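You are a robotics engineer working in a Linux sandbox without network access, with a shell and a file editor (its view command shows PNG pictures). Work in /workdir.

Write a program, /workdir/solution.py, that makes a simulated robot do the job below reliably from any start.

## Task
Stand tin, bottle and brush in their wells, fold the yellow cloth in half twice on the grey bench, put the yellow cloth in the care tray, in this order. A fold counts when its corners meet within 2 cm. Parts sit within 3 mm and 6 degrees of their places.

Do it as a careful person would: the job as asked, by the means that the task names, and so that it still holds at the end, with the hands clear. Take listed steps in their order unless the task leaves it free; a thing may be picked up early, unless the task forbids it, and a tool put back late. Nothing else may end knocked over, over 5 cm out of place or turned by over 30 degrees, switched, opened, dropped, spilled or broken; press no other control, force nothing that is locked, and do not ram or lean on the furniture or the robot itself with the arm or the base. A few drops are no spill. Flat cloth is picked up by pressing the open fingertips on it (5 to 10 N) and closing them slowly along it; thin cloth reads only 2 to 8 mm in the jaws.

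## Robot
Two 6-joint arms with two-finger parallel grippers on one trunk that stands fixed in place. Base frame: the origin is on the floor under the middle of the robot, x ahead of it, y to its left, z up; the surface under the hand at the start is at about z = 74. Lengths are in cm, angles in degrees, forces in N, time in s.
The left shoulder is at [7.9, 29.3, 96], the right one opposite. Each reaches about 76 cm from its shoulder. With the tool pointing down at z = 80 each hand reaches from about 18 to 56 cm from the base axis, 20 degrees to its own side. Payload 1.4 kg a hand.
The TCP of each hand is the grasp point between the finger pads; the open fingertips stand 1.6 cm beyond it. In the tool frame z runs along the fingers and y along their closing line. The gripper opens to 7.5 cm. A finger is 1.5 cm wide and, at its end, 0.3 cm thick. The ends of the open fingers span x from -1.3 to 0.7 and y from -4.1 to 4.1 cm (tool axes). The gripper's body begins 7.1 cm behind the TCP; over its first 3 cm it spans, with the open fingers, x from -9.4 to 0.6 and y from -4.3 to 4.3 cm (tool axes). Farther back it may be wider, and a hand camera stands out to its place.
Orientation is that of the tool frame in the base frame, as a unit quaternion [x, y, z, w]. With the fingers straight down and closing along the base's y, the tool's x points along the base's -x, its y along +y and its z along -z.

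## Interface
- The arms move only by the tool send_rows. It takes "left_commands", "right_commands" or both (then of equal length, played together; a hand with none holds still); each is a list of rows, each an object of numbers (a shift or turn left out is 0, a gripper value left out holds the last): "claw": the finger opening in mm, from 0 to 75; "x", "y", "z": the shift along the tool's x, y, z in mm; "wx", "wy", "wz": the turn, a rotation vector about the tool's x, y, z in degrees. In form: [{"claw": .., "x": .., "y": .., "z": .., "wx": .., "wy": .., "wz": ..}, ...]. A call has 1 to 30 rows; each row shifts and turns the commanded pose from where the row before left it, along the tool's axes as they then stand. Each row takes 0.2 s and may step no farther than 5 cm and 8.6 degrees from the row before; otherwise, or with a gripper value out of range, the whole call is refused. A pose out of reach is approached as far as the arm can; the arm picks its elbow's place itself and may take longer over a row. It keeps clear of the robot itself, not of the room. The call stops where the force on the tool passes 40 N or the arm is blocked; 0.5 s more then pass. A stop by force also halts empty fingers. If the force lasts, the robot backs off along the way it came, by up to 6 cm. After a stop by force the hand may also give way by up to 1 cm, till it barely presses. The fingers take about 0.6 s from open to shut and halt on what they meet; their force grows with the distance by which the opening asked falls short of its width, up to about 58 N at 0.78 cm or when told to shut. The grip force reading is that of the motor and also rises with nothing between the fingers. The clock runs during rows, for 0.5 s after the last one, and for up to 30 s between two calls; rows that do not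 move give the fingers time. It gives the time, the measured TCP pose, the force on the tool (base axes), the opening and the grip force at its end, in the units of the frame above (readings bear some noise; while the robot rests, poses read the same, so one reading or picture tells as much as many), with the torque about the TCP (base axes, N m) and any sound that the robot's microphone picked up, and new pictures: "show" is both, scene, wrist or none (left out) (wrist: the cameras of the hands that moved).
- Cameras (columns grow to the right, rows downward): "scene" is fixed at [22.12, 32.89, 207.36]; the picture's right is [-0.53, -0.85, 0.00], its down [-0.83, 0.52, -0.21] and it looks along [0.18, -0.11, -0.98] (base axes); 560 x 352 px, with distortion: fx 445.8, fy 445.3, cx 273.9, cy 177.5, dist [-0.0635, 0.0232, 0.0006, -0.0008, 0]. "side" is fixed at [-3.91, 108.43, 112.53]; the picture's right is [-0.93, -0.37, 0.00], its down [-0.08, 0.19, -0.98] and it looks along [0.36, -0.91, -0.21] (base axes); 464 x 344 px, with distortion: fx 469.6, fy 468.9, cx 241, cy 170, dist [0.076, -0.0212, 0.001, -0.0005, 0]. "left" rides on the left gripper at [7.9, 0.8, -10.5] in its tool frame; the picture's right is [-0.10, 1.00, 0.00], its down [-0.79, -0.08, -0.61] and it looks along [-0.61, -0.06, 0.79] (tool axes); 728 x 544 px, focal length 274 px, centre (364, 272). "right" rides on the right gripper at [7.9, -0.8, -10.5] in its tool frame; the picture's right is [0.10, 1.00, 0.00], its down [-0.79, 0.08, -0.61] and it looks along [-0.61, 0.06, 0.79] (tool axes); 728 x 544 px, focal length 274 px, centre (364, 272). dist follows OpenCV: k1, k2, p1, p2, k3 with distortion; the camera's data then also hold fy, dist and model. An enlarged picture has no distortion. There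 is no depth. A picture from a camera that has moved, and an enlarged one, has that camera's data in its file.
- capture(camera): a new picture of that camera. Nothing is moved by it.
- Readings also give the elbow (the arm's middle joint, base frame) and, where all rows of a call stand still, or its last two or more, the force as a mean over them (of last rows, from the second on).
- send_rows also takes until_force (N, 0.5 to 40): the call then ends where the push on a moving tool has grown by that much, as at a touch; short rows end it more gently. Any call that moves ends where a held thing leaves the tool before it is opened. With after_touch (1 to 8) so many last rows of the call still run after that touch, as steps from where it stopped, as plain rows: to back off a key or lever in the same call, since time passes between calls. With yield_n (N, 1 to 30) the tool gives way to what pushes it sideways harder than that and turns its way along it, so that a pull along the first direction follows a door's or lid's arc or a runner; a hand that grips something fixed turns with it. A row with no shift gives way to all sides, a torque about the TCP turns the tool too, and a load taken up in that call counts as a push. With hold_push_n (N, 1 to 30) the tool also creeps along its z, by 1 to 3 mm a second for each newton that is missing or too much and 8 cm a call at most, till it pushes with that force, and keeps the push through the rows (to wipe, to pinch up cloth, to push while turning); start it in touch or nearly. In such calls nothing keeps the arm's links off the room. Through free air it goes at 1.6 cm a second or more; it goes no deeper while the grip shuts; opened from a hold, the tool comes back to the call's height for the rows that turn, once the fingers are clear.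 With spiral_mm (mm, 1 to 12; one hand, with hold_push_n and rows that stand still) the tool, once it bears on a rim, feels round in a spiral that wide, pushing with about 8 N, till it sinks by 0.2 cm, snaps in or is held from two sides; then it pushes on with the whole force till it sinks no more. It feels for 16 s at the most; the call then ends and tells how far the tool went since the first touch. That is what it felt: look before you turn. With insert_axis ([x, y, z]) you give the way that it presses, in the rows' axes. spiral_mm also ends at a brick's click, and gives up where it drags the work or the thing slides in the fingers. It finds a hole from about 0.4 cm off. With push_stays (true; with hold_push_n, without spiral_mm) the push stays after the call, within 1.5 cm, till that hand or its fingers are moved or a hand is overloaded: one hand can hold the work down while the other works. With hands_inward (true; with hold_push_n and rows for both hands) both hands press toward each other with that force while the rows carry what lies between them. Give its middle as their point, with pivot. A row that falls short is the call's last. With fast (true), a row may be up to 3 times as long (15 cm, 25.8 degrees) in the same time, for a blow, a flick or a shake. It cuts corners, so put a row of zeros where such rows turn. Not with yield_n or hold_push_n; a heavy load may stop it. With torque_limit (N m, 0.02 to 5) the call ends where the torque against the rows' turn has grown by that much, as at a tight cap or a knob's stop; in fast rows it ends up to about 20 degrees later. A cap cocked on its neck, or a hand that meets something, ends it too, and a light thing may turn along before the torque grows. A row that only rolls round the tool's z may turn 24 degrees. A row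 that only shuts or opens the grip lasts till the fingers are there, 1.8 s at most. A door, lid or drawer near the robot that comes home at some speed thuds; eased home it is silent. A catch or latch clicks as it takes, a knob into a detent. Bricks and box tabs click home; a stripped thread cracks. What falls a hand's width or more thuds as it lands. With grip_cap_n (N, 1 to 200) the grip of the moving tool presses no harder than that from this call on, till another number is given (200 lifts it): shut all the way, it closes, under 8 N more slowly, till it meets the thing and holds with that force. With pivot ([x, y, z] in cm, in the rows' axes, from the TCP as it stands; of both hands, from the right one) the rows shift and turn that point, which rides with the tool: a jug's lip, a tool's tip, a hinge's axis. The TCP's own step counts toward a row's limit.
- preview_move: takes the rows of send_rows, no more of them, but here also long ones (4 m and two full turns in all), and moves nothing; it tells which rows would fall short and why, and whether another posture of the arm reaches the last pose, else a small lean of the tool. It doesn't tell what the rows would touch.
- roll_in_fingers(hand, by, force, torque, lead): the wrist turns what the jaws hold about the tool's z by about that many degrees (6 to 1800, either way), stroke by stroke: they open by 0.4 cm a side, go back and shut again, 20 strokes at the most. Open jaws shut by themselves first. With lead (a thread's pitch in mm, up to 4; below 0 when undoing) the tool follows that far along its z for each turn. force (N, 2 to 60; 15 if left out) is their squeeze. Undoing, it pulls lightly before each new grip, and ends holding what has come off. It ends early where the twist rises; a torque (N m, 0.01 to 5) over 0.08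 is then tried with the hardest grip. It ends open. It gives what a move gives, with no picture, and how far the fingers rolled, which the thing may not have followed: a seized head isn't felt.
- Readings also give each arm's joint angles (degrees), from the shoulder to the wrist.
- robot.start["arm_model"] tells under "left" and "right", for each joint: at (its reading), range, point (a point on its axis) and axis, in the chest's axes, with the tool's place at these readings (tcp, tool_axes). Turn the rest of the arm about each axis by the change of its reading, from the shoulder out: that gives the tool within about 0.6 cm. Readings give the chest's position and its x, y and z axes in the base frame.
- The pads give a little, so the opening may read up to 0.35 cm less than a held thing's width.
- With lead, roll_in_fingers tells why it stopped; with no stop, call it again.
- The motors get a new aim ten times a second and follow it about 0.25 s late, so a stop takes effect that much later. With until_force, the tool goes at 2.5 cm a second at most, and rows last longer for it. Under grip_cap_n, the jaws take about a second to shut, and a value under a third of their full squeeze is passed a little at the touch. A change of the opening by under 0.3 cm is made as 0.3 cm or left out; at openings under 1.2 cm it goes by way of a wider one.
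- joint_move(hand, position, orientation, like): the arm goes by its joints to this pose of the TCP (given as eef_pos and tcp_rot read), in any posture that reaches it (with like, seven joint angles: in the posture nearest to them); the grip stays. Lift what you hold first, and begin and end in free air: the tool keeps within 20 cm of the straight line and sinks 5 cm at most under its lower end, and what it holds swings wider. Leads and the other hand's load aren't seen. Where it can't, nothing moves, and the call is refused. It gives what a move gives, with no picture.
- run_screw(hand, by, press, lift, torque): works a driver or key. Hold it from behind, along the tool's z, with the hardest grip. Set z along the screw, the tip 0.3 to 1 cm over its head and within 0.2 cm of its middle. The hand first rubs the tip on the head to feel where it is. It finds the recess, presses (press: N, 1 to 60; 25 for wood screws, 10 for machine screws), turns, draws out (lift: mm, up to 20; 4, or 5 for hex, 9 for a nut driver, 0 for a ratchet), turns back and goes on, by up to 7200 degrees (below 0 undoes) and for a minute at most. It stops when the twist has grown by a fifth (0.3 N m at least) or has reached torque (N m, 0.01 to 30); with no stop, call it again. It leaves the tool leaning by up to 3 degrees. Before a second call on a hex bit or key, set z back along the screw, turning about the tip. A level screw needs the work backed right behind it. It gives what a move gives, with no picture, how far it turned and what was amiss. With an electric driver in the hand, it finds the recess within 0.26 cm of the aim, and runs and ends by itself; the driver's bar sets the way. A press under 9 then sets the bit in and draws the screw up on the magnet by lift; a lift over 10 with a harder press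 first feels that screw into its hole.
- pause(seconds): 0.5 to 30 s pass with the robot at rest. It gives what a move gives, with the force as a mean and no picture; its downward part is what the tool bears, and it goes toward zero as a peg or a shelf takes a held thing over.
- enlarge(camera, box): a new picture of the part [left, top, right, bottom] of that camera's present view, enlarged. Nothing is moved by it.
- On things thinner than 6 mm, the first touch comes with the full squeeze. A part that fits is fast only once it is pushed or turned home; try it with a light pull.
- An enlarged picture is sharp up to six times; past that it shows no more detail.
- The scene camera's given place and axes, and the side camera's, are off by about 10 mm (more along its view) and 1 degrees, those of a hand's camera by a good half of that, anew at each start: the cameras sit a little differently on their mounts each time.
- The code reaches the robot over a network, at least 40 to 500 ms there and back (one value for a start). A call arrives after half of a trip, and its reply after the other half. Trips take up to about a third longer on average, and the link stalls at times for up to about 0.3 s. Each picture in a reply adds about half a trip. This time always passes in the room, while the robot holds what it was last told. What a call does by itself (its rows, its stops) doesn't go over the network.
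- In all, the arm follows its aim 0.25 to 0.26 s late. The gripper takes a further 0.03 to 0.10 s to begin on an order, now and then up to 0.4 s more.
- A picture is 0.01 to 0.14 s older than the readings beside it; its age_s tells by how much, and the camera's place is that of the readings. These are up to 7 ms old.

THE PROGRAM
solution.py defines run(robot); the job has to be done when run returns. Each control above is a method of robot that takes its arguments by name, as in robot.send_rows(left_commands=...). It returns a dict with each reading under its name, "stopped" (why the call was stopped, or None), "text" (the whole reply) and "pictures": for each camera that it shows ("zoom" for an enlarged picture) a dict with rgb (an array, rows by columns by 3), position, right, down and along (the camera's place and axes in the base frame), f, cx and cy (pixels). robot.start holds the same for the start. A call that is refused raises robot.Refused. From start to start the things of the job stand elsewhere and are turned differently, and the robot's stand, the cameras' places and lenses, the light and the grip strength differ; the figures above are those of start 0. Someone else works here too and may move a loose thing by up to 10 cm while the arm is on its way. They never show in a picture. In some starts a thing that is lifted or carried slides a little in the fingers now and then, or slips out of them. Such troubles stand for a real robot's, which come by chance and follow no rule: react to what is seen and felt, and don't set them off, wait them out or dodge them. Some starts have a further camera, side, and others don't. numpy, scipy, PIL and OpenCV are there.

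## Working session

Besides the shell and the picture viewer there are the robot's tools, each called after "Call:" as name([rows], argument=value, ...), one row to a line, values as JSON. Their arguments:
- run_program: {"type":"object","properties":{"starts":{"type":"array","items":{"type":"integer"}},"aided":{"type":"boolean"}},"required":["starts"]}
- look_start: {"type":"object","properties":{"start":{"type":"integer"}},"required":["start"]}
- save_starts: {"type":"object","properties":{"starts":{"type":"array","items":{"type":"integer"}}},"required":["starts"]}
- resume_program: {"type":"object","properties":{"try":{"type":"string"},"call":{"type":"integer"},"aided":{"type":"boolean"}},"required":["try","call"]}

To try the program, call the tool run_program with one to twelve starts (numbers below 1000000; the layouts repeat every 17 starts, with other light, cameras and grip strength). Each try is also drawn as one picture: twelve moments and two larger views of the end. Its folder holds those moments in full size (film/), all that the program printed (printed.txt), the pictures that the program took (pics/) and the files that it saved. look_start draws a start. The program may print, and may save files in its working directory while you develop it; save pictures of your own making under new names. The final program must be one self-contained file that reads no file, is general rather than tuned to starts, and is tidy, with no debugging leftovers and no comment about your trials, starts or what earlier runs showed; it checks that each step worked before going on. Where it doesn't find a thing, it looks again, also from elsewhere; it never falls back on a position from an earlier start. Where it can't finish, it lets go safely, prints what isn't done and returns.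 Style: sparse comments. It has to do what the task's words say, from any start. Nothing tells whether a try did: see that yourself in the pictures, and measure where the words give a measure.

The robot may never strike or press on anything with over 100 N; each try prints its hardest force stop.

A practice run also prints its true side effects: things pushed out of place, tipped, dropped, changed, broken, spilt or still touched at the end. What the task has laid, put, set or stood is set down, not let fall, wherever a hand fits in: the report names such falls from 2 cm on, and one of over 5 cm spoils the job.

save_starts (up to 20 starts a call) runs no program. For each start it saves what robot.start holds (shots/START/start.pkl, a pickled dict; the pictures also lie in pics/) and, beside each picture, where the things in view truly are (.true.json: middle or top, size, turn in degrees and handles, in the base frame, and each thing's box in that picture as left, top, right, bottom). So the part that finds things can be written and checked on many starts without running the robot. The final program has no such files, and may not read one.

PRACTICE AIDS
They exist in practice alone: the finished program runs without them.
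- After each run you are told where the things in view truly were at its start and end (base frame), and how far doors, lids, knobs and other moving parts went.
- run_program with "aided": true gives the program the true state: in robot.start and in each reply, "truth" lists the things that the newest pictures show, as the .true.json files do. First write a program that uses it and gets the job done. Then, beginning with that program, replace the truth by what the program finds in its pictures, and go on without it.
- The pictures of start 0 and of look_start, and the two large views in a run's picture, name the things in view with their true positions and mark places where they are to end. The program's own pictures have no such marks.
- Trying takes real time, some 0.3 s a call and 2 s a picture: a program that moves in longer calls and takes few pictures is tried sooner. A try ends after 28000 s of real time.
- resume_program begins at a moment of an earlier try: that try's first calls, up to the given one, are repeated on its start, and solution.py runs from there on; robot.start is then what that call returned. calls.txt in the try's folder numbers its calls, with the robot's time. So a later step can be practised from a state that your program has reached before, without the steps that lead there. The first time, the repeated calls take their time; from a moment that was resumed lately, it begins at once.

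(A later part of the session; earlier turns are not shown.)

```bash
cd /workdir; cat src/a_geometry.py src/b_pictures.py src/c_tray.py src/d_arm.py
```

```text
"""Stands tin, bottle and brush in their wells, folds the cloth twice and lays it in the tray.

Lengths are in cm and angles in degrees. Poses are 4x4 matrices in a frame in which the bench is
level at BENCH. The cameras and the arms are calibrated against the tray while the program runs.
"""
import functools
import itertools

import cv2
import numpy as np
from scipy.ndimage import map_coordinates
from scipy.optimize import least_squares
from scipy.spatial.transform import Rotation

BENCH = 74.0
UP = np.array([0.0, 0.0, 1.0])


class Unfinished(Exception):
    """A step could not be done."""


# ---------------------------------------------------------------- geometry

def turn(vector):
    return cv2.Rodrigues(np.radians(np.asarray(vector, float)))[0]


def turn_vector(matrix):
    return Rotation.from_matrix(matrix).as_rotvec(degrees=True)


def frame(rotation=np.eye(3), place=(0, 0, 0)):
    pose = np.eye(4)
    pose[:3, :3], pose[:3, 3] = rotation, place
    return pose


def inverse(pose):
    return frame(pose[:3, :3].T, -pose[:3, :3].T @ pose[:3, 3])


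def apply(pose, points):
    return np.asarray(points, float) @ pose[:3, :3].T + pose[:3, 3]


def about(pivot, change):
    """A turn by change[:3] about the pivot, then a shift by change[3:]."""
    rotation = turn(change[:3])
    return frame(rotation, pivot - rotation @ pivot + change[3:])


def change_of(pivot, pose):
    return np.r_[turn_vector(pose[:3, :3]), apply(pose, pivot) - pivot]


def shifted(pose, shift):
    return frame(place=shift) @ pose


def between(first, second, share):
    rotation = first[:3, :3] @ turn(share * turn_vector(first[:3, :3].T @ second[:3, :3]))
    return frame(rotation, first[:3, 3] + share * (second[:3, 3] - first[:3, 3]))


def flat(x, y, yaw=0.0, z=BENCH):
    return frame(turn([0, 0, yaw]), [x, y, z])


def on_bench(point, height=0.0):
    return np.r_[point[:2], BENCH + height]


def pointing(yaw, lean=0.0):
    """The tool's rotation with the fingers down, leaning forward about their closing line."""
    return turn([0, 0, yaw]) @ turn([0, -lean, 0]) @ np.diag([-1.0, 1.0, -1.0])


def tilt_of(pose):
    return float(np.degrees(np.arccos(np.clip(pose[2, 2], -1, 1))))


def bearing(vector):
    return float(np.degrees(np.arctan2(vector[1], vector[0])))


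def heading(angle):
    return np.array([np.cos(np.radians(angle)), np.sin(np.radians(angle))])


def wrap(angle, period=360.0):
    return (angle + period / 2) % period - period / 2


def norm(vector):
    return float(np.linalg.norm(vector))


def unit(vectors):
    vectors = np.asarray(vectors, float)
    return vectors / np.maximum(np.linalg.norm(vectors, axis=-1, keepdims=True), 1e-9)


def nearest_rotation(matrix):
    left, _, right = np.linalg.svd(matrix)
    return left @ right


# ---------------------------------------------------------------- pictures

class View:
    """An undistorted picture, its colours scaled so that the bench is white, and its camera's pose."""

    def __init__(self, picture, pose):
        rgb = cv2.GaussianBlur(np.asarray(picture["rgb"], np.float32), (0, 0), 0.8)
        self.rgb = rgb / self.white(rgb)
        self.focal, self.centre = picture["f"], np.array([picture["cx"], picture["cy"]])
        self.size = np.array(rgb.shape[1::-1])
        self.pose = pose
        self.hidden = np.zeros(rgb.shape[:2], np.uint8)

    @staticmethod
    def white(rgb):
        pixels = rgb[::4, ::4].reshape(-1, 3)
        pale = pixels[pixels.min(1) > 0.68 * pixels.max(1)]
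        if len(pale) < 50:
            return np.float32(np.percentile(pixels, 90))
        level = pale.mean(1)
        return np.median(pale[level >= 0.7 * np.percentile(level, 97)], 0)

    def pixels(self, points, pose=None):
        """Where points lie in the picture; with a pose they are given in that frame."""
        to_camera = inverse(self.pose) if pose is None else inverse(self.pose) @ pose
        local = apply(to_camera, points)
        return local[..., :2] / np.maximum(local[..., 2:], 0.5) * self.focal + self.centre

    def on_level(self, pixels, z):
        pixels = np.asarray(pixels, float)
        rays = np.concatenate([(pixels - self.centre) / self.focal, np.ones(pixels.shape[:-1] + (1,))], -1)
        rays = rays @ self.pose[:3, :3].T
        return self.pose[:3, 3] + rays * (z - self.pose[2, 3]) / rays[..., 2:]

    def shows(self, pixels):
        inside = ((pixels > 1) & (pixels < self.size - 2)).all(-1)
        index = np.clip(np.rint(pixels), 0, self.size - 1).astype(int)
        return inside & (self.hidden[index[..., 1], index[..., 0]] == 0)

    def colours(self, pixels):
        where = [pixels[..., 1], pixels[..., 0]]
        return np.stack([map_coordinates(self.rgb[..., k], where, order=1, mode="nearest") for k in range(3)], -1)

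    def hide(self, points, pose):
        corners = np.clip(self.pixels(points, pose), -4000, 4000).astype(np.int32)
        cv2.fillConvexPoly(self.hidden, cv2.convexHull(corners), 1)


class Plan:
    """A view redrawn as seen from above; rows run along x and columns along y."""

    def __init__(self, view, low, high, z=BENCH, cell=0.2):
        self.low, self.cell = np.array(low, float), cell
        x, y = np.meshgrid(np.arange(low[0], high[0], cell), np.arange(low[1], high[1], cell), indexing="ij")
        self.places = np.stack([x, y], -1)
        pixels = view.pixels(np.stack([x, y, np.full_like(x, z)], -1))
        self.rgb, self.seen = view.colours(pixels), view.shows(pixels)

    def place(self, row, column):
        return self.low + self.cell * np.stack([row, column], -1)


def is_brown(rgb):
    red, green, blue = np.moveaxis(rgb, -1, 0)
    return (red > 1.17 * green) & (blue > 0.62 * green) & (green < 0.75)


def is_green(rgb):
    red, green, _ = np.moveaxis(rgb, -1, 0)
    return (green > 1.2 * red) & (green < 0.8)


def is_yellow(rgb):
    red, green, blue = np.moveaxis(rgb, -1, 0)
    return (blue < 0.76 * green) & (red > 0.95 * green) & (green - blue > 1.7 * (red - green)) & (green > 0.25)


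def edges(points, along, outward, contrast):
    """Rows of edge points: place, direction, outward side, and how the colour rises outward."""
    parts = np.broadcast_arrays(*(np.asarray(a, float) for a in (points, along, outward, contrast)))
    return np.concatenate(parts, -1)


def find_edges(view, pose, model, reach):
    """Looks across each model edge for the nearest strong step in colour."""
    points, along, outward, contrast = np.split(model, 4, axis=1)
    pixels = view.pixels(points, pose)
    normal = unit(view.pixels(points + 0.01 * along, pose) - pixels)[:, ::-1] * [1, -1]
    normal *= np.sign(((view.pixels(points + 0.01 * outward, pose) - pixels) * normal).sum(1))[:, None]
    steps = np.arange(-reach - 0.5, reach + 0.6, 0.5)
    line = pixels[:, None] + normal[:, None] * steps[None, :, None]
    slope = np.gradient(view.colours(line), axis=1) * 2
    signed = np.einsum("nsc,nc->ns", slope, contrast)
    strength = np.where(contrast.any(1)[:, None], signed, np.linalg.norm(slope, axis=2) / 2)
    peak = (strength[:, 1:-1] >= strength[:, :-2]) & (strength[:, 1:-1] >= strength[:, 2:])
    merit = np.where(peak & view.shows(line)[:, 1:-1], strength[:, 1:-1], 0) / (1 + (steps[1:-1] / reach) ** 2)
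    rows, best = np.arange(len(points)), merit.argmax(1) + 1
    before, top, after = (strength[rows, best + k] for k in (-1, 0, 1))
    offset = steps[best] + np.clip(0.25 * (before - after) / np.minimum(before - 2 * top + after, -1e-9), -0.5, 0.5)
    seen = view.shows(pixels)
    return pixels + normal * offset[:, None], normal, seen & (merit.max(1) > 0) & (top > 0.015), seen


class Fit:
    """A model's pose, refined until its edges lie on those of the picture."""

    def __init__(self, view, guess, model_from, doubt, reaches, pivot=np.zeros(3)):
        """model_from(eye) gives the edges seen from that place in the model's frame. doubt is the
        guess's uncertainty, as a turn about the pivot and a shift, both in the model's frame."""
        change, prior = np.zeros(6), np.diag(1 / np.asarray(doubt, float) ** 2)
        for reach in reaches:
            pose = guess @ about(pivot, change)
            model = model_from(apply(inverse(pose), view.pose[:3, 3]))
            found, normal, usable, seen = find_edges(view, pose, model, reach)
            points, found, normal = model[usable, :3], found[usable], normal[usable]

            def misses(values):
                return ((view.pixels(points, guess @ about(pivot, values)) - found) * normal).sum(1)

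            for scale in (reach / 2, reach / 3, reach / 4, reach / 5):
                miss = misses(change)
                slopes = np.array([(misses(change + 1e-3 * axis) - miss) / 1e-3 for axis in np.eye(6)]).T
                weight = 1 / (1 + (miss / scale) ** 2) ** 2 / max(scale, 1.0) ** 2
                self.information = slopes.T @ (slopes * weight[:, None])
                change = change - np.linalg.solve(self.information + prior, slopes.T @ (miss * weight) + prior @ change)
        self.pose, self.change = guess @ about(pivot, change), change
        self.hits = int((np.abs(misses(change)) < 0.35 * reaches[-1]).sum())
        self.share = self.hits / max(int(seen.sum()), 1)


def circle(radius, count, middle=(0, 0)):
    normals = heading(np.arange(count) * 360 / count).T
    return normals * radius + middle, normals


def rectangle(half, spacing, middle=(0, 0)):
    points, normals = [], []
    for axis in (0, 1):
        run = np.linspace(-1, 1, int(2 * half[1 - axis] / spacing) + 2)[1:-1] * half[1 - axis]
        for sign in (-1, 1):
            normal = sign * np.eye(2)[axis]
            points.append(normal * half[axis] + run[:, None] * np.eye(2)[1 - axis] + middle)
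            normals.append(np.tile(normal, (len(run), 1)))
    return np.concatenate(points), np.concatenate(normals)


def level_edges(shape, z, contrast):
    points, normals = shape
    zero = np.zeros(len(points))
    return edges(np.c_[points, zero + z], np.c_[-normals[:, 1], normals[:, 0], zero], np.c_[normals, zero], contrast)


def faces(shape, eye):
    return ((eye[:2] - shape[0]) * shape[1]).sum(1) > 0


def wall_outline(shape, foot, top, eye, contrast):
    """An upright wall's outline: its foot where it faces the eye, else its top."""
    return level_edges(shape, np.where(faces(shape, eye), foot, top), contrast)


# ---------------------------------------------------------------- the tray

TRAY_HALF, TRAY_TOP, TRAY_FLOOR, WELL_WALL, DIVIDER = (10.5, 18.0), 2.4, 0.6, 0.49, -3.3
TIN_WELL, BOTTLE_WELL, BRUSH_WELL, CLOTH_BAY = (5.71, -10.53), (-4.0, -14.03), (-4.0, -7.41), (0.0, 7.2)
TO_BROWN, TO_PALE = (1.0, -1.0, 0.0), (-0.25, 0.35, 0.35)


def rim_edges(eye):
    return wall_outline(rectangle(TRAY_HALF, 0.8), 0, TRAY_TOP, eye, TO_PALE)


def tray_edges(eye):
    model = [rim_edges(eye)]
    for outside in (0, 1):
        wall = outside * WELL_WALL
        for (points, normals), top in ((circle(2.89 + wall, 40, TIN_WELL), 1.33),
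                                       (circle(1.68 + wall, 28, BOTTLE_WELL), 1.5),
                                       (rectangle((4.62 + wall, 1.72 + wall), 0.6, BRUSH_WELL), 1.3)):
            model.append(wall_outline((points, normals * (2 * outside - 1)), TRAY_FLOOR, top, eye, TO_BROWN))
    return np.concatenate(model)


def beyond_tray(tray, places):
    """How far places lie outside the tray's outline."""
    return (np.abs((places[..., :2] - tray[:2, 3]) @ tray[:2, :2]) - TRAY_HALF).max(-1)


def tray_pattern():
    """Points on and around the tray, with the weights of brown and of green at each."""
    grid = np.mgrid[-12.5:12.6:1.0, -20.5:20.6:1.0].reshape(2, -1).T
    inside = (np.abs(grid) < TRAY_HALF).all(1)
    rims = np.concatenate([circle(3.15, 20, TIN_WELL)[0], circle(1.95, 12, BOTTLE_WELL)[0],
                           rectangle((4.85, 1.95), 1.0, BRUSH_WELL)[0]])
    points = np.r_[np.c_[grid, np.full(len(grid), 1.5)], np.c_[rims, np.full(len(rims), 1.3)]]
    return (points, np.r_[np.where(inside, 1.0, -3.0), np.zeros(len(rims))],
            np.r_[np.zeros(len(grid)), np.full(len(rims), 2.0)])


def tray_merit(view):
    """A function that tells how well a pose of the tray suits the colours in the view."""
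    points, brown_weight, green_weight = tray_pattern()
    brown, green = is_brown(view.rgb), is_green(view.rgb)

    def merit(pose):
        pixels = view.pixels(points, pose)
        seen = view.shows(pixels)
        column, row = np.rint(pixels[seen]).astype(int).T
        return brown_weight[seen] @ brown[row, column] + green_weight[seen] @ green[row, column]

    return merit


def align_tray(view, guess, pivot, doubt):
    """A rough pose of the tray, by a narrowing search around the guess."""
    merit, best = tray_merit(view), np.zeros(6)
    scatter = np.random.default_rng(0).normal(size=(5, 400, 6)) * doubt
    for scale, changes in zip((1.0, 0.6, 0.35, 0.2, 0.12), scatter):
        best = max(best + scale * np.r_[np.zeros((1, 6)), changes],
                   key=lambda change: merit(guess @ about(pivot, change)) - 2 * norm(change / doubt) ** 2)
    return guess @ about(pivot, best)


def search_tray(view):
    """The tray's rough pose, from a view of the whole bench."""
    plan = Plan(view, (15, -65), (85, 45), BENCH + 1.5, 0.5)
    brown = (is_brown(plan.rgb) & plan.seen).astype(np.float32)
    grid = np.moveaxis(np.mgrid[-24:24.1:0.5, -24:24.1:0.5], 0, -1)
    poses = []
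    for yaw in range(-90, 90, 3):
        beyond = (np.abs(grid @ turn([0, 0, yaw])[:2, :2]) - TRAY_HALF).max(-1)
        pattern = np.where(beyond < 0, 1, np.where(beyond < 2.5, -2, 0)).astype(np.float32)
        match = cv2.filter2D(brown, -1, pattern, borderType=cv2.BORDER_CONSTANT)
        place = plan.place(*np.unravel_index(match.argmax(), match.shape))
        poses += [flat(*place, yaw), flat(*place, yaw + 180)]
    return max(poses, key=tray_merit(view))


# ---------------------------------------------------------------- the arms

FINGERTIP = np.array([0.1, 0.0, 1.6])
FINGER_BACK = np.array([[0.65, 0.31, 1.3], [0.64, 0.74, -1.1], [0.65, 2.355, -5.0]])
FINGER_FRONT = np.array([[-0.74, 0, 1.3], [-1.98, 0, -0.2], [-3.12, 0, -2.2], [-4.03, 0, -3.6]])
FINGER_END = np.array([[0.64, 0.1, 1.6], [0.64, 0.2, 1.6]])
MOUNT_DOUBT = np.array([0.5, 0.5, 0.5, 0.35, 0.35, 0.9])


def tip_pose(point, rotation):
    """The tool pose that puts the middle of the fingertips at this point."""
    return frame(rotation, np.asarray(point) - rotation @ FINGERTIP)


def tip_of(pose):
    return apply(pose, FINGERTIP)


def finger_edges(opening):
    model = []
    for side in (-1, 1):
        mirror = np.array([1, side, 1])
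        for line, outward, count in ((FINGER_BACK, (0, 1, 0), 9), (FINGER_FRONT, (0, -1, 0), 4), (FINGER_END, UP, 4)):
            line = (line + [0, opening / 2, 0]) * mirror
            for start, end in zip(line, line[1:]):
                points = np.linspace(start, end, count + 2)[1:-1]
                model.append(edges(points, unit(end - start), outward * mirror, (0.15, 0.15, 0.15)))
    return np.concatenate(model)


def hand_blocks(opening):
    """Convex pieces that cover the gripper, in the tool's frame."""
    blocks = [np.array([[x, y, z] for x in (-9.5, 0.9) for y in (-6.3, 6.3) for z in (-5.4, -14)])]
    tip = [[0.85, -0.15, 1.8], [0.85, 0.5, 1.8], [-0.8, -0.15, 1.8], [-0.8, 0.5, 1.8]]
    waist = [[0.85, -0.15, -1.1], [0.85, 0.95, -1.1], [-2.8, -0.15, -1.1], [-2.8, 0.95, -1.1]]
    root = [[0.85, -0.15, -6.0], [0.85, 3.0, -6.0], [-6.2, -0.15, -6.0], [-6.2, 3.0, -6.0]]
    for piece in (tip + waist, waist + root):
        blocks += [(np.array(piece) + [0, opening / 2, 0]) * [1, side, 1] for side in (-1, 1)]
    return blocks


@functools.lru_cache(None)
def hand_points(opening):
    """Points on the fingers, the body and the camera, in the tool's frame."""
    lines = [[[10, -3, -9.5], [10, 2, -9.5], [7, 2, -9.5], [7, -3, -9.5], [10, -3, -9.5]],
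             [[-9.4, -4.3, -7.1], [-9.4, 4.3, -7.1], [0.6, 4.3, -7.1], [0.6, -4.3, -7.1], [-9.4, -4.3, -7.1]]]
    finger = np.array([[0.65, 2.4, -5], [0.65, 0.75, -1.1], [0.7, 0.35, 1.6], [-0.8, 0.35, 1.6], [-2, 0.4, -0.1], [-6.2, 2, -6]])
    lines += [(finger + [0, opening / 2, 0]) * [1, side, 1] for side in (-1, 1)]
    lines += [[[-9.4, y, -10], [0.6, y, -10]] for y in (-6.3, 6.3)]
    return np.concatenate([np.linspace(start, end, int(norm(end - start)) + 2)
                           for line in map(np.array, lines) for start, end in zip(line, line[1:])])


class Arm:
    """One arm's geometry, and how its true pose differs from the pose that it reads."""

    # Joint offsets, the base's turn and shift, and the camera's turn and shift on its mount.
    USUAL = np.r_[np.zeros(6), 0.1, -0.7, 0.1, 0, 0, -0.2, np.zeros(6)]
    DOUBT = np.r_[0.5, 0.6, 0.6, 4.0, 2.0, 3.0, 0.25, 0.6, 1.5, 3.0, 3.0, 0.6]
    PLAY = np.array([0.15, 0.15, 0.15, 0.2, 0.2, 0.2])
    SAG = np.array([0, 0, 0, 0.07, 0.1, 0])
    # How far each joint stays behind its aim by friction.
    LAG = np.array([0.15, 1.1, 0.65, 0.55, 0.65, 0.5])

    def __init__(self, name, start):
        self.name, self.side = name, 1.0 if name == "left" else -1.0
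        self.foot = np.array(start["arm_model"][name]["point"][0]) + start["chest position"]
        self.shoulder_height = start["arm_model"][name]["point"][1][2] + start["chest position"][2]
        self.update(start)
        self.restart(self.read)
        self.mount = inverse(self.read) @ stated_pose(start["pictures"][name])
        self.errors = self.USUAL.copy()
        self.mount_guess, self.mount_weight = np.zeros(6), np.diag(1 / MOUNT_DOUBT)
        self.sightings = []

    def update(self, reply):
        self.read = frame(Rotation.from_quat(reply[self.name + "_tcp_rot"]).as_matrix(), reply[self.name + "_eef_pos"])
        self.opening = reply[self.name + "_grip_width"]
        self.squeezing = reply[self.name + "_gripper_force"] > 10
        self.force = np.array(reply[self.name + "_ft_force"])
        self.torque = np.array(reply[self.name + "_ft_torque"])

    def restart(self, read):
        """Takes the robot's aim to be this pose. The goal is where the reading is meant to be."""
        self.aim, self.goal, self.lead = read, read, np.zeros(6)

    def joints(self, pose):
        """The six joints' angles, axes and places for a tool pose as read."""
        wrist, along = apply(pose, [-4.43, 0, -16.6]), pose[:3, 2]
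        swing = bearing(wrist - self.foot)
        ahead, across = np.r_[heading(swing), 0], np.r_[heading(swing + 90), 0]
        nose = unit(np.cross(along, across))
        knuckle = wrist + 7.4 * np.cross(nose, across)
        shoulder = np.r_[self.foot[:2] + 2.0 * ahead[:2], self.shoulder_height]
        out, up = (knuckle - shoulder) @ ahead, knuckle[2] - shoulder[2]
        bend = np.arccos(np.clip((out ** 2 + up ** 2 - 26.4 ** 2 - 25.22 ** 2) / (2 * 26.4 * 25.22), -1, 1))
        lift = np.arctan2(out, up) - np.arctan2(25.22 * np.sin(bend), 26.4 + 25.22 * np.cos(bend))
        elbow = shoulder + 26.4 * (np.sin(lift) * ahead + np.cos(lift) * UP)
        pitch = np.arctan2(-nose[2], nose @ ahead) + np.pi - lift - bend
        roll = np.arctan2(-pose[:3, 0] @ np.cross(nose, along), -pose[:3, 0] @ nose)
        angles = np.degrees([np.radians(swing), lift, bend, pitch, np.arcsin(along @ across), roll])
        angles += [0, 0, 13.76, -13.76, 0, 0]
        return angles, [UP, across, across, across, nose, -along], [self.foot, shoulder, elbow, knuckle, wrist, wrist]

    def angles(self, pose):
        return self.joints(pose)[0]

    def turned(self, pose, angles, sag=np.zeros(6)):
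        """The pose after the joints have turned by these angles, and given way to the hand's weight."""
        _, axes, places = self.joints(pose)
        weight, total = apply(pose, [-4.2, 0, -12.5]), np.eye(4)
        for axis, place, angle, give in zip(axes, places, angles, sag):
            lever = weight - place
            total = total @ about(place, np.r_[axis * (angle + give * (lever[0] * axis[1] - lever[1] * axis[0])), 0, 0, 0])
        return total @ pose

    def as_true(self, read, errors):
        return about(self.foot, errors[6:12]) @ self.turned(read, errors[:6], self.SAG)

    @property
    def pose(self):
        return self.as_true(self.read, self.errors)

    @property
    def camera_on_tool(self):
        return self.mount @ about(np.zeros(3), self.errors[12:])

    def as_read(self, pose):
        read = pose
        for _ in range(3):
            read = read @ inverse(self.as_true(read, self.errors)) @ pose
        return frame(nearest_rotation(read[:3, :3]), read[:3, 3])

    def reaches(self, pose, margin=1.0):
        swing, lift, bend, pitch, yaw, roll = self.angles(self.as_read(pose))
        return (22 + 14 * margin < bend < 174 - 6 * margin and abs(pitch) < 87 - 5 * margin
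                and abs(roll) < 116 - 8 * margin and abs(yaw) < 60 and lift > -40 and abs(swing) < 100)

    def aim_for(self, pose):
        """The aim that brings the tool on to this true pose, each joint being led against its friction."""
        read = self.as_read(pose)
        self.lead = np.clip(self.lead + 4 * (self.angles(read) - self.angles(self.goal)), -self.LAG, self.LAG)
        self.goal = read
        return self.turned(read, self.lead)

    def corrected_aim(self):
        """The aim that takes out what each joint still misses of the goal."""
        miss = self.angles(self.goal) - self.angles(self.read)
        way = np.sign(miss)
        lead = way * np.clip(way * (self.lead + miss), 0.6 * self.LAG, self.LAG + 1.0)
        self.lead = np.where(np.abs(miss) > 0.1, lead, self.lead)
        return self.turned(self.goal, self.lead)

    def miss(self):
        """How far the tool is from its goal, in cm and in degrees."""
        change = change_of(self.read[:3, 3], self.goal @ inverse(self.read))
        return norm(change[3:]), norm(change[:3])

    def row_to(self, aim):
        step = inverse(self.aim) @ aim
        share = min(1.0, 4.9 / max(norm(step[:3, 3]), 1e-9), 8.5 / max(norm(turn_vector(step[:3, :3])), 1e-9))
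        step = between(np.eye(4), step, share)
        self.aim = self.aim @ step
        values = np.r_[10 * step[:3, 3], turn_vector(step[:3, :3])]
        return dict(zip(("x", "y", "z", "wx", "wy", "wz"), values.round(4).tolist()))

    def arc_to(self, pose):
        """The path to a pose along which all joints turn evenly."""
        angles = self.angles(self.as_read(pose)) - self.angles(self.goal)
        return [self.as_true(self.turned(self.goal, share * angles), self.errors) for share in (0.2, 0.4, 0.6, 0.8)] + [pose]

    def toward(self, place):
        return bearing(np.asarray(place)[:2] - self.foot[:2])

    def fit_fingers(self, view, opening):
        """Finds the camera's place on its mount from the outline of the fingers."""
        view.pose = np.eye(4)
        model, pivot = finger_edges(opening), self.mount[:3, 3]
        fits = []
        for x, y, z in np.mgrid[-0.5:0.6:0.5, -0.5:0.6:0.5, -1.4:1.5:1.4].reshape(3, -1).T:
            guess = inverse(self.mount @ frame(place=[x, y, z]))
            fits.append(Fit(view, guess, lambda eye: model, [0.6] * 3 + [1.0] * 3, (14, 9, 6, 4, 3, 3), pivot))
        best = max(fits, key=lambda fit: fit.hits)
        if best.share < 0.6:
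            return False
        self.mount_guess = change_of(np.zeros(3), inverse(self.mount) @ inverse(best.pose))
        self.mount_weight = np.diag(1 / np.array([0.2, 0.3, 0.3, 0.06, 0.06, 0.08]))
        self.calibrate()
        return True

    def add_sighting(self, read, camera, fit, guess, pivot):
        """Notes where a fit of the tray puts the camera at this reading."""
        _, axes, places = self.joints(read)
        to_tray = inverse(guess)
        play = np.array([change_of(pivot, to_tray @ about(place, np.r_[axis * angle, 0, 0, 0]) @ guess)
                         for axis, place, angle in zip(axes, places, self.PLAY)])
        spread = np.linalg.inv(fit.information + 1e-3 * np.eye(6)) + play.T @ play + 0.03 ** 2 * np.eye(6)
        self.sightings.append((read, camera, guess, pivot, np.linalg.cholesky(np.linalg.inv(spread)).T))
        self.calibrate()

    def calibrate(self):
        def misses(errors):
            on_tool = self.mount @ about(np.zeros(3), errors[12:])
            out = [(errors - self.USUAL)[:12] / self.DOUBT, self.mount_weight @ (errors[12:] - self.mount_guess)]
            for read, camera, tray, pivot, weight in self.sightings[:6] + self.sightings[6:][-6:]:
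                expected = self.as_true(read, errors) @ on_tool
                out.append(weight @ change_of(pivot, inverse(tray) @ expected @ inverse(camera) @ tray))
            return np.concatenate(out)

        self.errors = least_squares(misses, self.errors, loss="soft_l1", f_scale=2.5, max_nfev=4).x


def stated_pose(picture):
    axes = np.array([picture["right"], picture["down"], picture["along"]], float).T
    return frame(nearest_rotation(axes), picture["position"])
```

```bash
cd /workdir; cat src/e_rig.py; cat dev/dbg.py dev/w2.py dev/nop.py dev/ksum.sh dev/pick.py dev/build.sh; nproc; ls runs | tail -30
```

```text
# ---------------------------------------------------------------- moving and looking

OUT_OF_REACH, LOST_HOLD = "out of reach", "left the tool"


class Rig:
    """The robot, moved along paths of true poses."""

    def __init__(self, robot):
        self.robot = robot
        self.arms = self.left, self.right = Arm("left", robot.start), Arm("right", robot.start)
        self.tray = self.overhead = None
        self.parts = make_parts()

    def note(self, reply):
        for arm in self.arms:
            arm.update(reply)

    def play(self, aims, openings=None, **options):
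        """Sends the arms through their aims and openings, row by row. Returns why it stopped, or None."""
        for first in range(0, len(next(iter(aims.values()))), 30):
            commands = {}
            for arm, poses in aims.items():
                rows = [arm.row_to(pose) for pose in poses[first:first + 30]]
                for row, opening in zip(rows, (openings or {}).get(arm, [])[first:]):
                    row["claw"] = round(min(10 * float(opening), 75.0), 2)
                commands[arm.name + "_commands"] = rows
            reply = self.robot.send_rows(**commands, **options)
            self.note(reply)
            stopped = reply["stopped"] or (OUT_OF_REACH if OUT_OF_REACH in reply["text"] else None)
            if stopped:
                for arm in aims:
                    arm.restart(arm.read)
                return stopped
        return None

    def move(self, paths, step=3.0, rest=3, opening=None, tries=3, **options):
        """Moves the arms in step along straight lines through their lists of poses, going on after a harmless stop."""
        rows = {arm: [arm.as_true(arm.goal, arm.errors)] for arm in paths}
        for poses in zip(*paths.values()):
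            changes = [inverse(rows[arm][-1]) @ pose for arm, pose in zip(paths, poses)]
            count = max(max(norm(c[:3, 3]) / step, norm(turn_vector(c[:3, :3])) / 6.5) for c in changes)
            for arm, pose in zip(paths, poses):
                rows[arm] += [between(rows[arm][-1], pose, share) for share in np.linspace(0, 1, int(count) + 2)[1:]]
        passed = 0
        for _ in range(tries):
            rows = {arm: poses[passed + 1:] or poses[-1:] for arm, poses in rows.items()}
            aims = {arm: [arm.aim_for(pose) for pose in poses + poses[-1:] * rest] for arm, poses in rows.items()}
            stopped = self.play(aims, None if opening is None else dict.fromkeys(paths, [opening]), **options)
            if not stopped or not (OUT_OF_REACH in stopped or LOST_HOLD in stopped):
                break
            passed = 1 + np.argmin(sum(np.linalg.norm(np.array(poses)[:, :3, 3] - arm.pose[:3, 3], axis=1)
                                       for arm, poses in rows.items()))
        return stopped

    def settle(self, arms, near=0.15, level=0.35, tries=4):
        """Brings the tools to their goals, to so many cm and degrees."""
        for _ in range(tries):
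            off = [arm for arm in arms if (np.array(arm.miss()) > (near, level)).any()]
            if not off or self.play({arm: [arm.corrected_aim()] * 3 for arm in off}):
                break

    def grip(self, arms, openings, **options):
        """Sets the fingers to these openings, one after the other."""
        return self.play({arm: [arm.aim] * len(openings) for arm in arms}, {arm: openings for arm in arms}, **options)

    def jump(self, arm, pose):
        """Goes through free air by the joints, which also makes the robot's aim known."""
        read = arm.as_read(pose)
        swing, lift, bend, pitch, yaw, roll = arm.angles(read)
        like = [-arm.side * swing, lift, 0.0, bend, pitch, 90 + arm.side * yaw, arm.side * roll]
        try:
            self.note(self.robot.joint_move(hand=arm.name, position=read[:3, 3].tolist(), like=[float(a) for a in like],
                                            orientation=Rotation.from_matrix(read[:3, :3]).as_quat().tolist()))
        except self.robot.Refused:
            self.move({arm: arm.arc_to(pose)}, step=4.0)
            return
        arm.restart(read)
        self.play({arm: [read] * 2})

    def look(self, arm):
        view = View(self.robot.capture(camera=arm.name)["pictures"][arm.name], arm.pose @ arm.camera_on_tool)
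        for block in hand_blocks(arm.opening):
            view.hide(block, arm.pose)
        return view

    def overview(self, middle, half):
        """An enlarged view, from the scene camera, of the bench around a place."""
        picture, pose = self.overhead
        whole = View(picture, pose)
        around = whole.pixels(middle + half * np.c_[heading(np.arange(0, 360, 30)).T, np.zeros(12)])
        box = np.r_[np.clip(around.min(0), 0, whole.size - 20), np.clip(around.max(0), 20, whole.size)]
        return View(self.robot.enlarge(camera="scene", box=[int(v) for v in box])["pictures"]["zoom"], pose)

    def sight_tray(self, arm, view):
        """Calibrates the arm on the tray in this view, and corrects the view's pose."""
        eye = apply(inverse(self.tray), view.pose[:3, 3])
        doubt = np.array([4.0, 4.0, 4.0, 2.5, 2.5, 1.2]) / (1 + len(arm.sightings[:5]))
        guess = self.tray if len(arm.sightings) > 4 else align_tray(view, self.tray, eye, doubt)
        fit = Fit(view, guess, tray_edges, [2, 2, 2, 1, 1, 1], (12, 8, 5, 3, 3), eye)
        if fit.hits < 120 or fit.share < 0.45:
            return False
        view.pose = self.tray @ inverse(fit.pose) @ view.pose
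        arm.add_sighting(arm.read, view.pose, fit, self.tray, eye)
        return True


def within_reach(arm, place, yaw, lean, roll=0.0):
    """The pose nearest to this one that the arm reaches, by leaning more or else staying short."""
    inward = unit(np.r_[arm.foot[:2] - place[:2], 0])
    for short in np.arange(0, 40, 2.0):
        for extra in np.arange(0, max(36 - lean, 1), 5.0):
            pose = frame(pointing(yaw, lean + extra) @ turn([roll, 0, 0]), place + short * inward)
            if arm.reaches(pose):
                return pose
    raise Unfinished("no pose within the %s arm's reach" % arm.name)


def carried(arm, rotation, point):
    """The pose with the fingertips at this point that leans least from this rotation to be in reach."""
    axis = np.r_[heading(arm.toward(point) + 90), 0]
    for margin in (1.0, 0.2):
        for lean in sorted(np.arange(-20, 51, 2.5), key=lambda lean: abs(lean - 0.1)):
            pose = tip_pose(point, turn(-lean * axis) @ rotation)
            if arm.reaches(pose, margin):
                return pose
    raise Unfinished("a place is out of the %s arm's reach" % arm.name)


def park(rig, arm):
    swing = 70 if arm is rig.left else -35
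    pose = frame(pointing(swing, 10), np.r_[arm.foot[:2] + 23 * heading(swing), BENCH + 22])
    if norm(arm.pose[:3, 3] - pose[:3, 3]) > 4:
        rig.jump(arm, pose)


def locate_tray(rig):
    for attempt in range(3):
        picture = rig.robot.capture(camera="scene")["pictures"]["scene"]
        matrix = np.array([[picture["f"], 0, picture["cx"]], [0, picture.get("fy", picture["f"]), picture["cy"]], [0, 0, 1]])
        square = np.array([matrix[0], [0, picture["f"], picture["cy"]], matrix[2]])
        straight = cv2.undistort(np.asarray(picture["rgb"]), matrix, np.array(picture.get("dist", np.zeros(5))), None, square)
        view = View(dict(picture, rgb=straight), stated_pose(picture))
        fit = Fit(view, search_tray(view), tray_edges, [1, 1, 3, 1, 1, 1], (5, 4, 3, 2, 2))
        if fit.share > 0.3:
            rig.tray = flat(*fit.pose[:2, 3], bearing(fit.pose[:3, 0]))
            rig.overhead = picture, rig.tray @ inverse(fit.pose) @ view.pose
            return
        for arm in rig.arms:
            park(rig, arm)
    raise Unfinished("the tray was not found")


def find_tray_again(rig):
    for arm in rig.arms:
        park(rig, arm)
    view = rig.overview(rig.tray[:3, 3], 35)
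    fit = Fit(view, search_tray(view), rim_edges, [0.3, 0.3, 3, 1, 1, 0.2], (9, 6, 4, 3, 3))
    if fit.share < 0.4:
        raise Unfinished("the tray was not found")
    rig.tray = flat(*fit.pose[:2, 3], bearing(fit.pose[:3, 0]))


def tray_in(rig, view, model=tray_edges):
    """The tray's pose as a hand's camera sees it from close by, or None."""
    eye = apply(inverse(rig.tray), view.pose[:3, 3])

    def best_from(guess):
        starts = [guess @ flat(*step * axis, 0, 0) for axis in np.eye(2) for step in (-1.2, -0.6, 0.6, 1.2)] + [guess]
        return max((Fit(view, start, model, [0.7, 0.7, 1, 0.5, 0.5, 0.3], (12, 8, 5, 3, 3), eye) for start in starts),
                   key=lambda fit: fit.hits)

    fit = best_from(rig.tray)
    if fit.share < 0.75:
        guess = align_tray(view, rig.tray, np.zeros(3), np.array([0.2, 0.2, 4, 2, 2, 0.1]))
        fit = max(fit, best_from(guess), key=lambda fit: fit.hits)
    if fit.hits < 40 or fit.share < 0.55:
        return None
    if norm((fit.pose - rig.tray)[:2, 3]) > 0.9:
        rig.tray = flat(*fit.pose[:2, 3], bearing(fit.pose[:3, 0]))
    return fit.pose


# Poses for calibration: the tool's place from the tray's middle, its yaw, lean and roll.
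SURVEY = {
    "right": [(-8, -5, 20, 10, 25, 0), (-5, -12, 15, 65, 15, 8), (4, -6, 15, 5, 25, -8), (-6, 4, 15, -35, 20, 0),
              (-12, -8, 14, 15, 35, 0), (0, -6, 14, -10, 0, 0), (-4, -6, 17, 40, 30, -6), (-8, -2, 15, -15, 20, 8)],
    "left": [(-6, 8, 20, -55, 30, 0), (-12, 10, 14, -30, 35, 8), (2, 12, 14, -100, 25, -8), (-14, -2, 15, 0, 25, 0),
             (-2, 22, 12, -85, 30, 0), (-12, 16, 11, -10, 5, 0), (-6, 10, 16, -70, 30, 6), (-10, 6, 14, -20, 25, -6)],
}


def survey(rig, arm):
    """Calibrates an arm from pictures of the tray and of its own fingers."""
    park(rig, rig.left if arm is rig.right else rig.right)
    brightest = None
    for attempt in range(2):
        for x, y, height, yaw, lean, roll in SURVEY[arm.name]:
            rig.jump(arm, within_reach(arm, rig.tray[:3, 3] + [x, y, height], yaw, lean, roll))
            view = rig.look(arm)
            rig.sight_tray(arm, view)
            brightest = view.rgb if brightest is None else np.maximum(brightest, view.rgb)
            if len(arm.sightings) == 6:
                break
        if len(arm.sightings) >= 4:
            break
        find_tray_again(rig)
    else:
        raise Unfinished("the %s arm could not be calibrated" % arm.name)
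    view.rgb, view.hidden = brightest, np.zeros_like(view.hidden)
    arm.fit_fingers(view, arm.opening)


# ---- development aids
import pickle as _pk, time as _time, warnings as _w
_w.simplefilter('ignore')
np.set_printoptions(precision=2, suppress=True, linewidth=220)
_T0 = _time.time()
def LOG(*a):
    with open('dbg.txt', 'a') as f: f.write(' '.join(map(str, a)) + '\n')
class Spy:
    def __init__(s, robot):
        s.r = robot; s.start = robot.start; s.Refused = robot.Refused; s.n = 0; s.truth = {t['name']: t for t in robot.start.get('truth', [])}; s.clock = 0
    def __getattr__(s, name):
        def call(**kw):
            t = _time.time(); r = getattr(s.r, name)(**kw); s.n += 1; s.last = r
            for x in r.get('truth', []): s.truth[x['name']] = x
            rows = max([len(v) for k, v in kw.items() if k.endswith('commands')] + [0])
            if rows and not r.get('stopped') and r['clock'] - s.clock < 0.2 * rows + 0.4: LOG('SHORT', [l[:200] for l in r['text'].split('\n') if 'row' in l])
            s.clock = r.get('clock', s.clock)
            hs = [h for h in ('left', 'right') if h + '_commands' in kw or kw.get('hand') == h]
            LOG('  #%d %s t=%.1f real=%.1f' % (s.n, name, s.clock, _time.time() - t), {k: (len(v) if k.endswith('commands') else v) for k, v in kw.items() if k not in ('position', 'orientation', 'like')},
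                *['%s p=%s F=%s T=%s w=%.2f g=%.0f' % (h[0], r[h + '_eef_pos'], r[h + '_ft_force'], r[h + '_ft_torque'], r[h + '_grip_width'], r[h + '_gripper_force']) for h in hs], r.get('stopped') or '')
            return r
        return call
_add = Arm.add_sighting
def _add2(self, read, camera, fit, guess, pivot):
    e = self.as_true(read, self.errors) @ self.camera_on_tool
    tcp = self.as_true(read, self.errors)[:3, 3]
    LOG('sighting', self.name, len(self.sightings), 'hits', fit.hits, 'share %.2f' % fit.share, 'predicted miss', change_of(tcp, camera @ inverse(e)))
    _add(self, read, camera, fit, guess, pivot)
Arm.add_sighting = _add2
def TW(rig):
    if not hasattr(rig, 'TW'):
        O = np.array(rig.robot.truth['care tray']['top']) + [0, -7.2, -0.6]
        rig.TW = rig.tray @ inverse(flat(O[0], O[1]))
    return rig.TW
def true_corners(rig):
    return apply(TW(rig), rig.robot.truth['yellow cloth']['own_corners'])
def zoom(rig, cam, P, half):
    P = apply(inverse(TW(rig)), P)
    if cam not in rig.robot.start['pictures']: return
    p = rig.robot.start['pictures'][cam]; q = np.array([p['right'], p['down'], p['along']]) @ (np.array(P) - p['position'])
    u = q[:2] / q[2] * p['f'] + [p['cx'], p['cy']]; H, W = p['rgb'].shape[:2]; a = half * p['f'] / q[2]; c = a * H / W
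    u = np.clip(u, [a, c], [W - a, H - c])
    return rig.robot.enlarge(camera=cam, box=[int(u[0] - a), int(u[1] - c), int(u[0] + a), int(u[1] + c)])
def tips(arm):
    return apply(arm.pose, [[0.1, s * (arm.opening / 2 + 0.15), 1.6] for s in (-1, 1)])
def setup(robot, arms='rl'):
    robot = Spy(robot); rig = Rig(robot)
    locate_tray(rig)
    if robot.truth: TW(rig)
    park(rig, rig.left)
    for arm in (rig.right, rig.left):
        if arm.name[0] in arms: survey(rig, arm)
        if arm is rig.right: park(rig, arm)
    return rig
def guarded(f):
    def run(robot):
        import traceback
        try: f(robot)
        except Unfinished as why: LOG('UNFINISHED', why)
        except Exception: LOG('UNFINISHED crash', traceback.format_exc())
    return run
def save_state(rig, name, **extra):
    import zlib, base64
    d = dict(arms=[dict(a.__dict__) for a in rig.arms], rig={k: v for k, v in rig.__dict__.items() if k not in ('robot', 'arms', 'left', 'right', 'overhead', 'parts')}, extra=extra, truth=rig.robot.truth,
             overhead=(dict(rig.overhead[0], rgb=np.zeros_like(rig.overhead[0]['rgb'])), rig.overhead[1]), cams={c: dict(p, rgb=np.zeros_like(p['rgb'])) for c, p in rig.robot.start['pictures'].items()})
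    open(name + '.state', 'w').write(base64.b64encode(zlib.compress(_pk.dumps(d))).decode())
    LOG('STATE', name, 'call', rig.robot.n, 'clock', rig.robot.clock, 'at', rig.left.read[:3, 3])
def load_state(robot):
    import zlib, base64
    now = np.r_[robot.start['left_eef_pos'], robot.start['right_eef_pos']]
    d = min((_pk.loads(zlib.decompress(base64.b64decode(s))) for s in STATES), key=lambda d: norm(np.r_[d['arms'][0]['read'][:3, 3], d['arms'][1]['read'][:3, 3]] - now))
    rig = Rig.__new__(Rig); rig.__dict__.update(d['rig']); rig.robot = Spy(robot); rig.robot.start = dict(robot.start, pictures=d['cams']); rig.overhead = d['overhead']
    rig.robot.truth = {**d['truth'], **rig.robot.truth}
    rig.arms = rig.left, rig.right = Arm.__new__(Arm), Arm.__new__(Arm)
    for a, v in zip(rig.arms, d['arms']): a.__dict__.update(v)
    LOG('resumed, off by', np.r_[rig.left.read[:3, 3], rig.right.read[:3, 3]] - now)
    rig.parts = make_parts(); rig.note(robot.start)
    return rig, d['extra']
RIG = []
def r1(a): return np.round(np.asarray(a, float), 1).ravel().tolist()
def true_tray(rig):
    t = rig.robot.truth['care tray']; return TW(rig) @ flat(*t['top'][:2], t['yaw'] + 90) @ flat(0, -7.2, 0, 0)
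def TC(shot=None):
    rig = RIG[0]; C = true_corners(rig)
    if shot: zoom(rig, shot if shot in rig.robot.start['pictures'] else 'scene', C.mean(0) * [1, 1, 0] + [0, 0, max(C[:, 2].mean(), 77)], 18); C = true_corners(rig)
    if not hasattr(rig, 'o'): rig.o = np.argsort([(bearing(c - C.mean(0)) - 90) % 360 for c in C])
    return C[rig.o]
def MID(): rig = RIG[0]; return apply(TW(rig), rig.robot.truth['yellow cloth']['centre'])
def wrapf(name, after=None, before=None):
    f = globals()[name]
    def g(*a, **k):
        try: b = before(*a) if before else None
        except Exception as e: b = None; LOG('wrapper', name, repr(e))
        r = f(*a, **k)
        try:
            if after: LOG(name.upper(), after(r, b, *a))
        except Exception as e: LOG('wrapper', name, repr(e))
        return r
    globals()[name] = g
def mx(C): return 'max %.1f' % max(norm(a - b) for a in C for b in C)
def stack(shot=None, d=None):
    C = TC(shot); d = bearing(C[[0, 3]].mean(0) - MID()) - 45 if d is None else d; M = turn([0, 0, -d])
    return 'LT', r1(M @ (C[0] - C[3])), 'RT', r1(M @ (C[1] - C[3])), 'RB', r1(M @ (C[2] - C[3])), mx(C), 'dir %.0f' % d
def _cc(r, b, view, guess, *a):
    if r is None: return 'None'
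    C = TC(); d = np.linalg.norm((C - r)[:, :2], axis=1); return [(int(i), r1((r - C[i])[:2]), r1(C[i, 2] - BENCH)) for i in np.argsort(d)[:2] if d[i] < 3]
wrapf('cloth_corner', _cc)
def g1(C): return 'L', r1(C[0] - C[3]), 'R', r1(C[1] - C[2])
wrapf('take_corners', lambda r, b, rig, c, *a: (r is not None, rig.left.opening, rig.right.opening))
wrapf('lay_in_two', lambda r, b, rig, *a: (r is not None, g1(TC('side'))))
wrapf('turn_strip', lambda r, b, rig, *a: (g1(TC('scene')), 'dir', round(bearing(TC()[3] - TC()[2]))))
def _end(r, b, rig, strip):
    TC('side'); M = turn([0, 0, -bearing(strip.far)]); return r is not None, rig.left.opening, 'pinch', None if r is None else (r1(M @ (tip_of(r) - b[1])), r1(M @ (tip_of(r) - b[2])))
wrapf('take_end', _end, lambda *a: TC())
def _over(r, b, rig, pose, strip, *a):
    s = stack('side'); return r is not None, s
wrapf('fold_over', _over)
def top(rig, middle, arm):
    view = rig.look(arm); u = view.pixels(np.array([middle]))[0]; u = np.clip(u, [160, 120], [568, 424]).astype(int)
    rig.robot.enlarge(camera=arm.name, box=[int(u[0] - 160), int(u[1] - 120), int(u[0] + 160), int(u[1] + 120)])
def _fa(r, b, rig, *a):
    top(rig, r.middle, rig.left); save_state(rig, 'stack', stack=r.__dict__); return stack()
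wrapf('fold_again', _fa, lambda rig, strip, place: save_state(rig, 'strip', strip=strip.__dict__, place=place))
wrapf('turn_stack', lambda r, b, rig, *a: stack('side'))
wrapf('take_tip', lambda r, b, rig, arm, *a: (r, arm.opening, stack('side')))
wrapf('find_tray_again', lambda r, b, rig: r1((rig.tray - true_tray(rig))[:2, 3]))
wrapf('is_in_tray', lambda r, b, rig: (top(rig, MID(), rig.right), bool(r), stack(), 'at', r1(apply(inverse(true_tray(rig)), MID())[:2] - CLOTH_BAY)))
KEYS = [(28.5, 45.5), (37, 31), (38.0, 37.8), (37, 33), (37.5, 35.1), (38, 27), (34, 36), (37, 25), (33, 30), (34.3, 29.8), (38, 41), (40, 28), (24.7, 28.8), (33, 44), (32, 34), (34, 38), (42, 27)]
def layout(robot):
    c = np.array([t for t in robot.start['truth'] if t['name'] == 'yellow cloth'][0]['own_corners'][0][:2])
    return int(np.argmin(np.linalg.norm(np.array(KEYS) - c, axis=1)))
_locate = locate_tray
def locate_tray(rig):
    _locate(rig); RIG.append(rig); TW(rig); TC(); rig.k = layout(rig.robot); rig.tray0 = true_tray(rig)
    if 'VARY' in globals(): v = VARY(rig.k); globals().update(v); LOG('V', *['%s=%s' % i for i in v.items()])
_run = run
def print(*a): LOG('PRINT', *a)
@guarded
def run(robot):
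    robot = Spy(robot); _run(robot)
    rig = RIG[0]; zoom(rig, 'scene', rig.tray[:3, 3], 28); LOG('END', stack(), 'tray', r1((true_tray(rig) - rig.tray0)[:2, 3]))

def stand_in_well(*a): pass
#!/bin/bash
for d in $(ls -d runs/$1_start* | sort -t t -k3 -n); do echo "== ${d#*start} $(grep '^V ' $d/dbg.txt | sed 's/END_//g')"; grep -E "^(${2:-LAY_IN_TWO|OPENED|LAY_IN_FOUR|TAKE_TIP|IS_IN}|UNF|PRINT Not.*[a-z]\)\.)|Error" $d/dbg.txt | sed -E 's/[][(),{}:]//g; s/ True//; s/LAY_IN_//; s/IS_IN_//; s/TAKE_//' | tr -d "'" | cut -c1-150; done
import sys,re,glob
# pick.py RUN_startS TAG k [back...] : pictures just before the k-th line with TAG in dbg.txt
d='runs/'+sys.argv[1]; tag=sys.argv[2]; shots=[]; hits=[]
for l in open(d+'/dbg.txt'):
    if re.match(r'  #\d+ (capture|enlarge)',l): shots.append(l)
    if l.startswith(tag): hits.append(len(shots))
fs=[f for f in sorted(glob.glob(d+'/pics/*.png')) if not f.split('/')[-1].startswith('000')]
print(' '.join(fs[hits[int(sys.argv[3])]-1-int(b)] for b in sys.argv[4:]))
#!/bin/bash
# usage: build.sh [extra dev file]
cd /workdir; cat src/*.py > solution.py
for f in "$@"; do cat $f >> solution.py; done
2
073_start108
073_start109
073_start110
073_start111
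073_start112
073_start113
074_start102
074_start103
074_start104
074_start105
074_start106
074_start107
074_start108
074_start109
074_start110
074_start111
074_start112
074_start113
075_start102
075_start103
075_start104
075_start105
075_start106
075_start107
075_start108
075_start109
075_start110
075_start111
075_start112
075_start113
```

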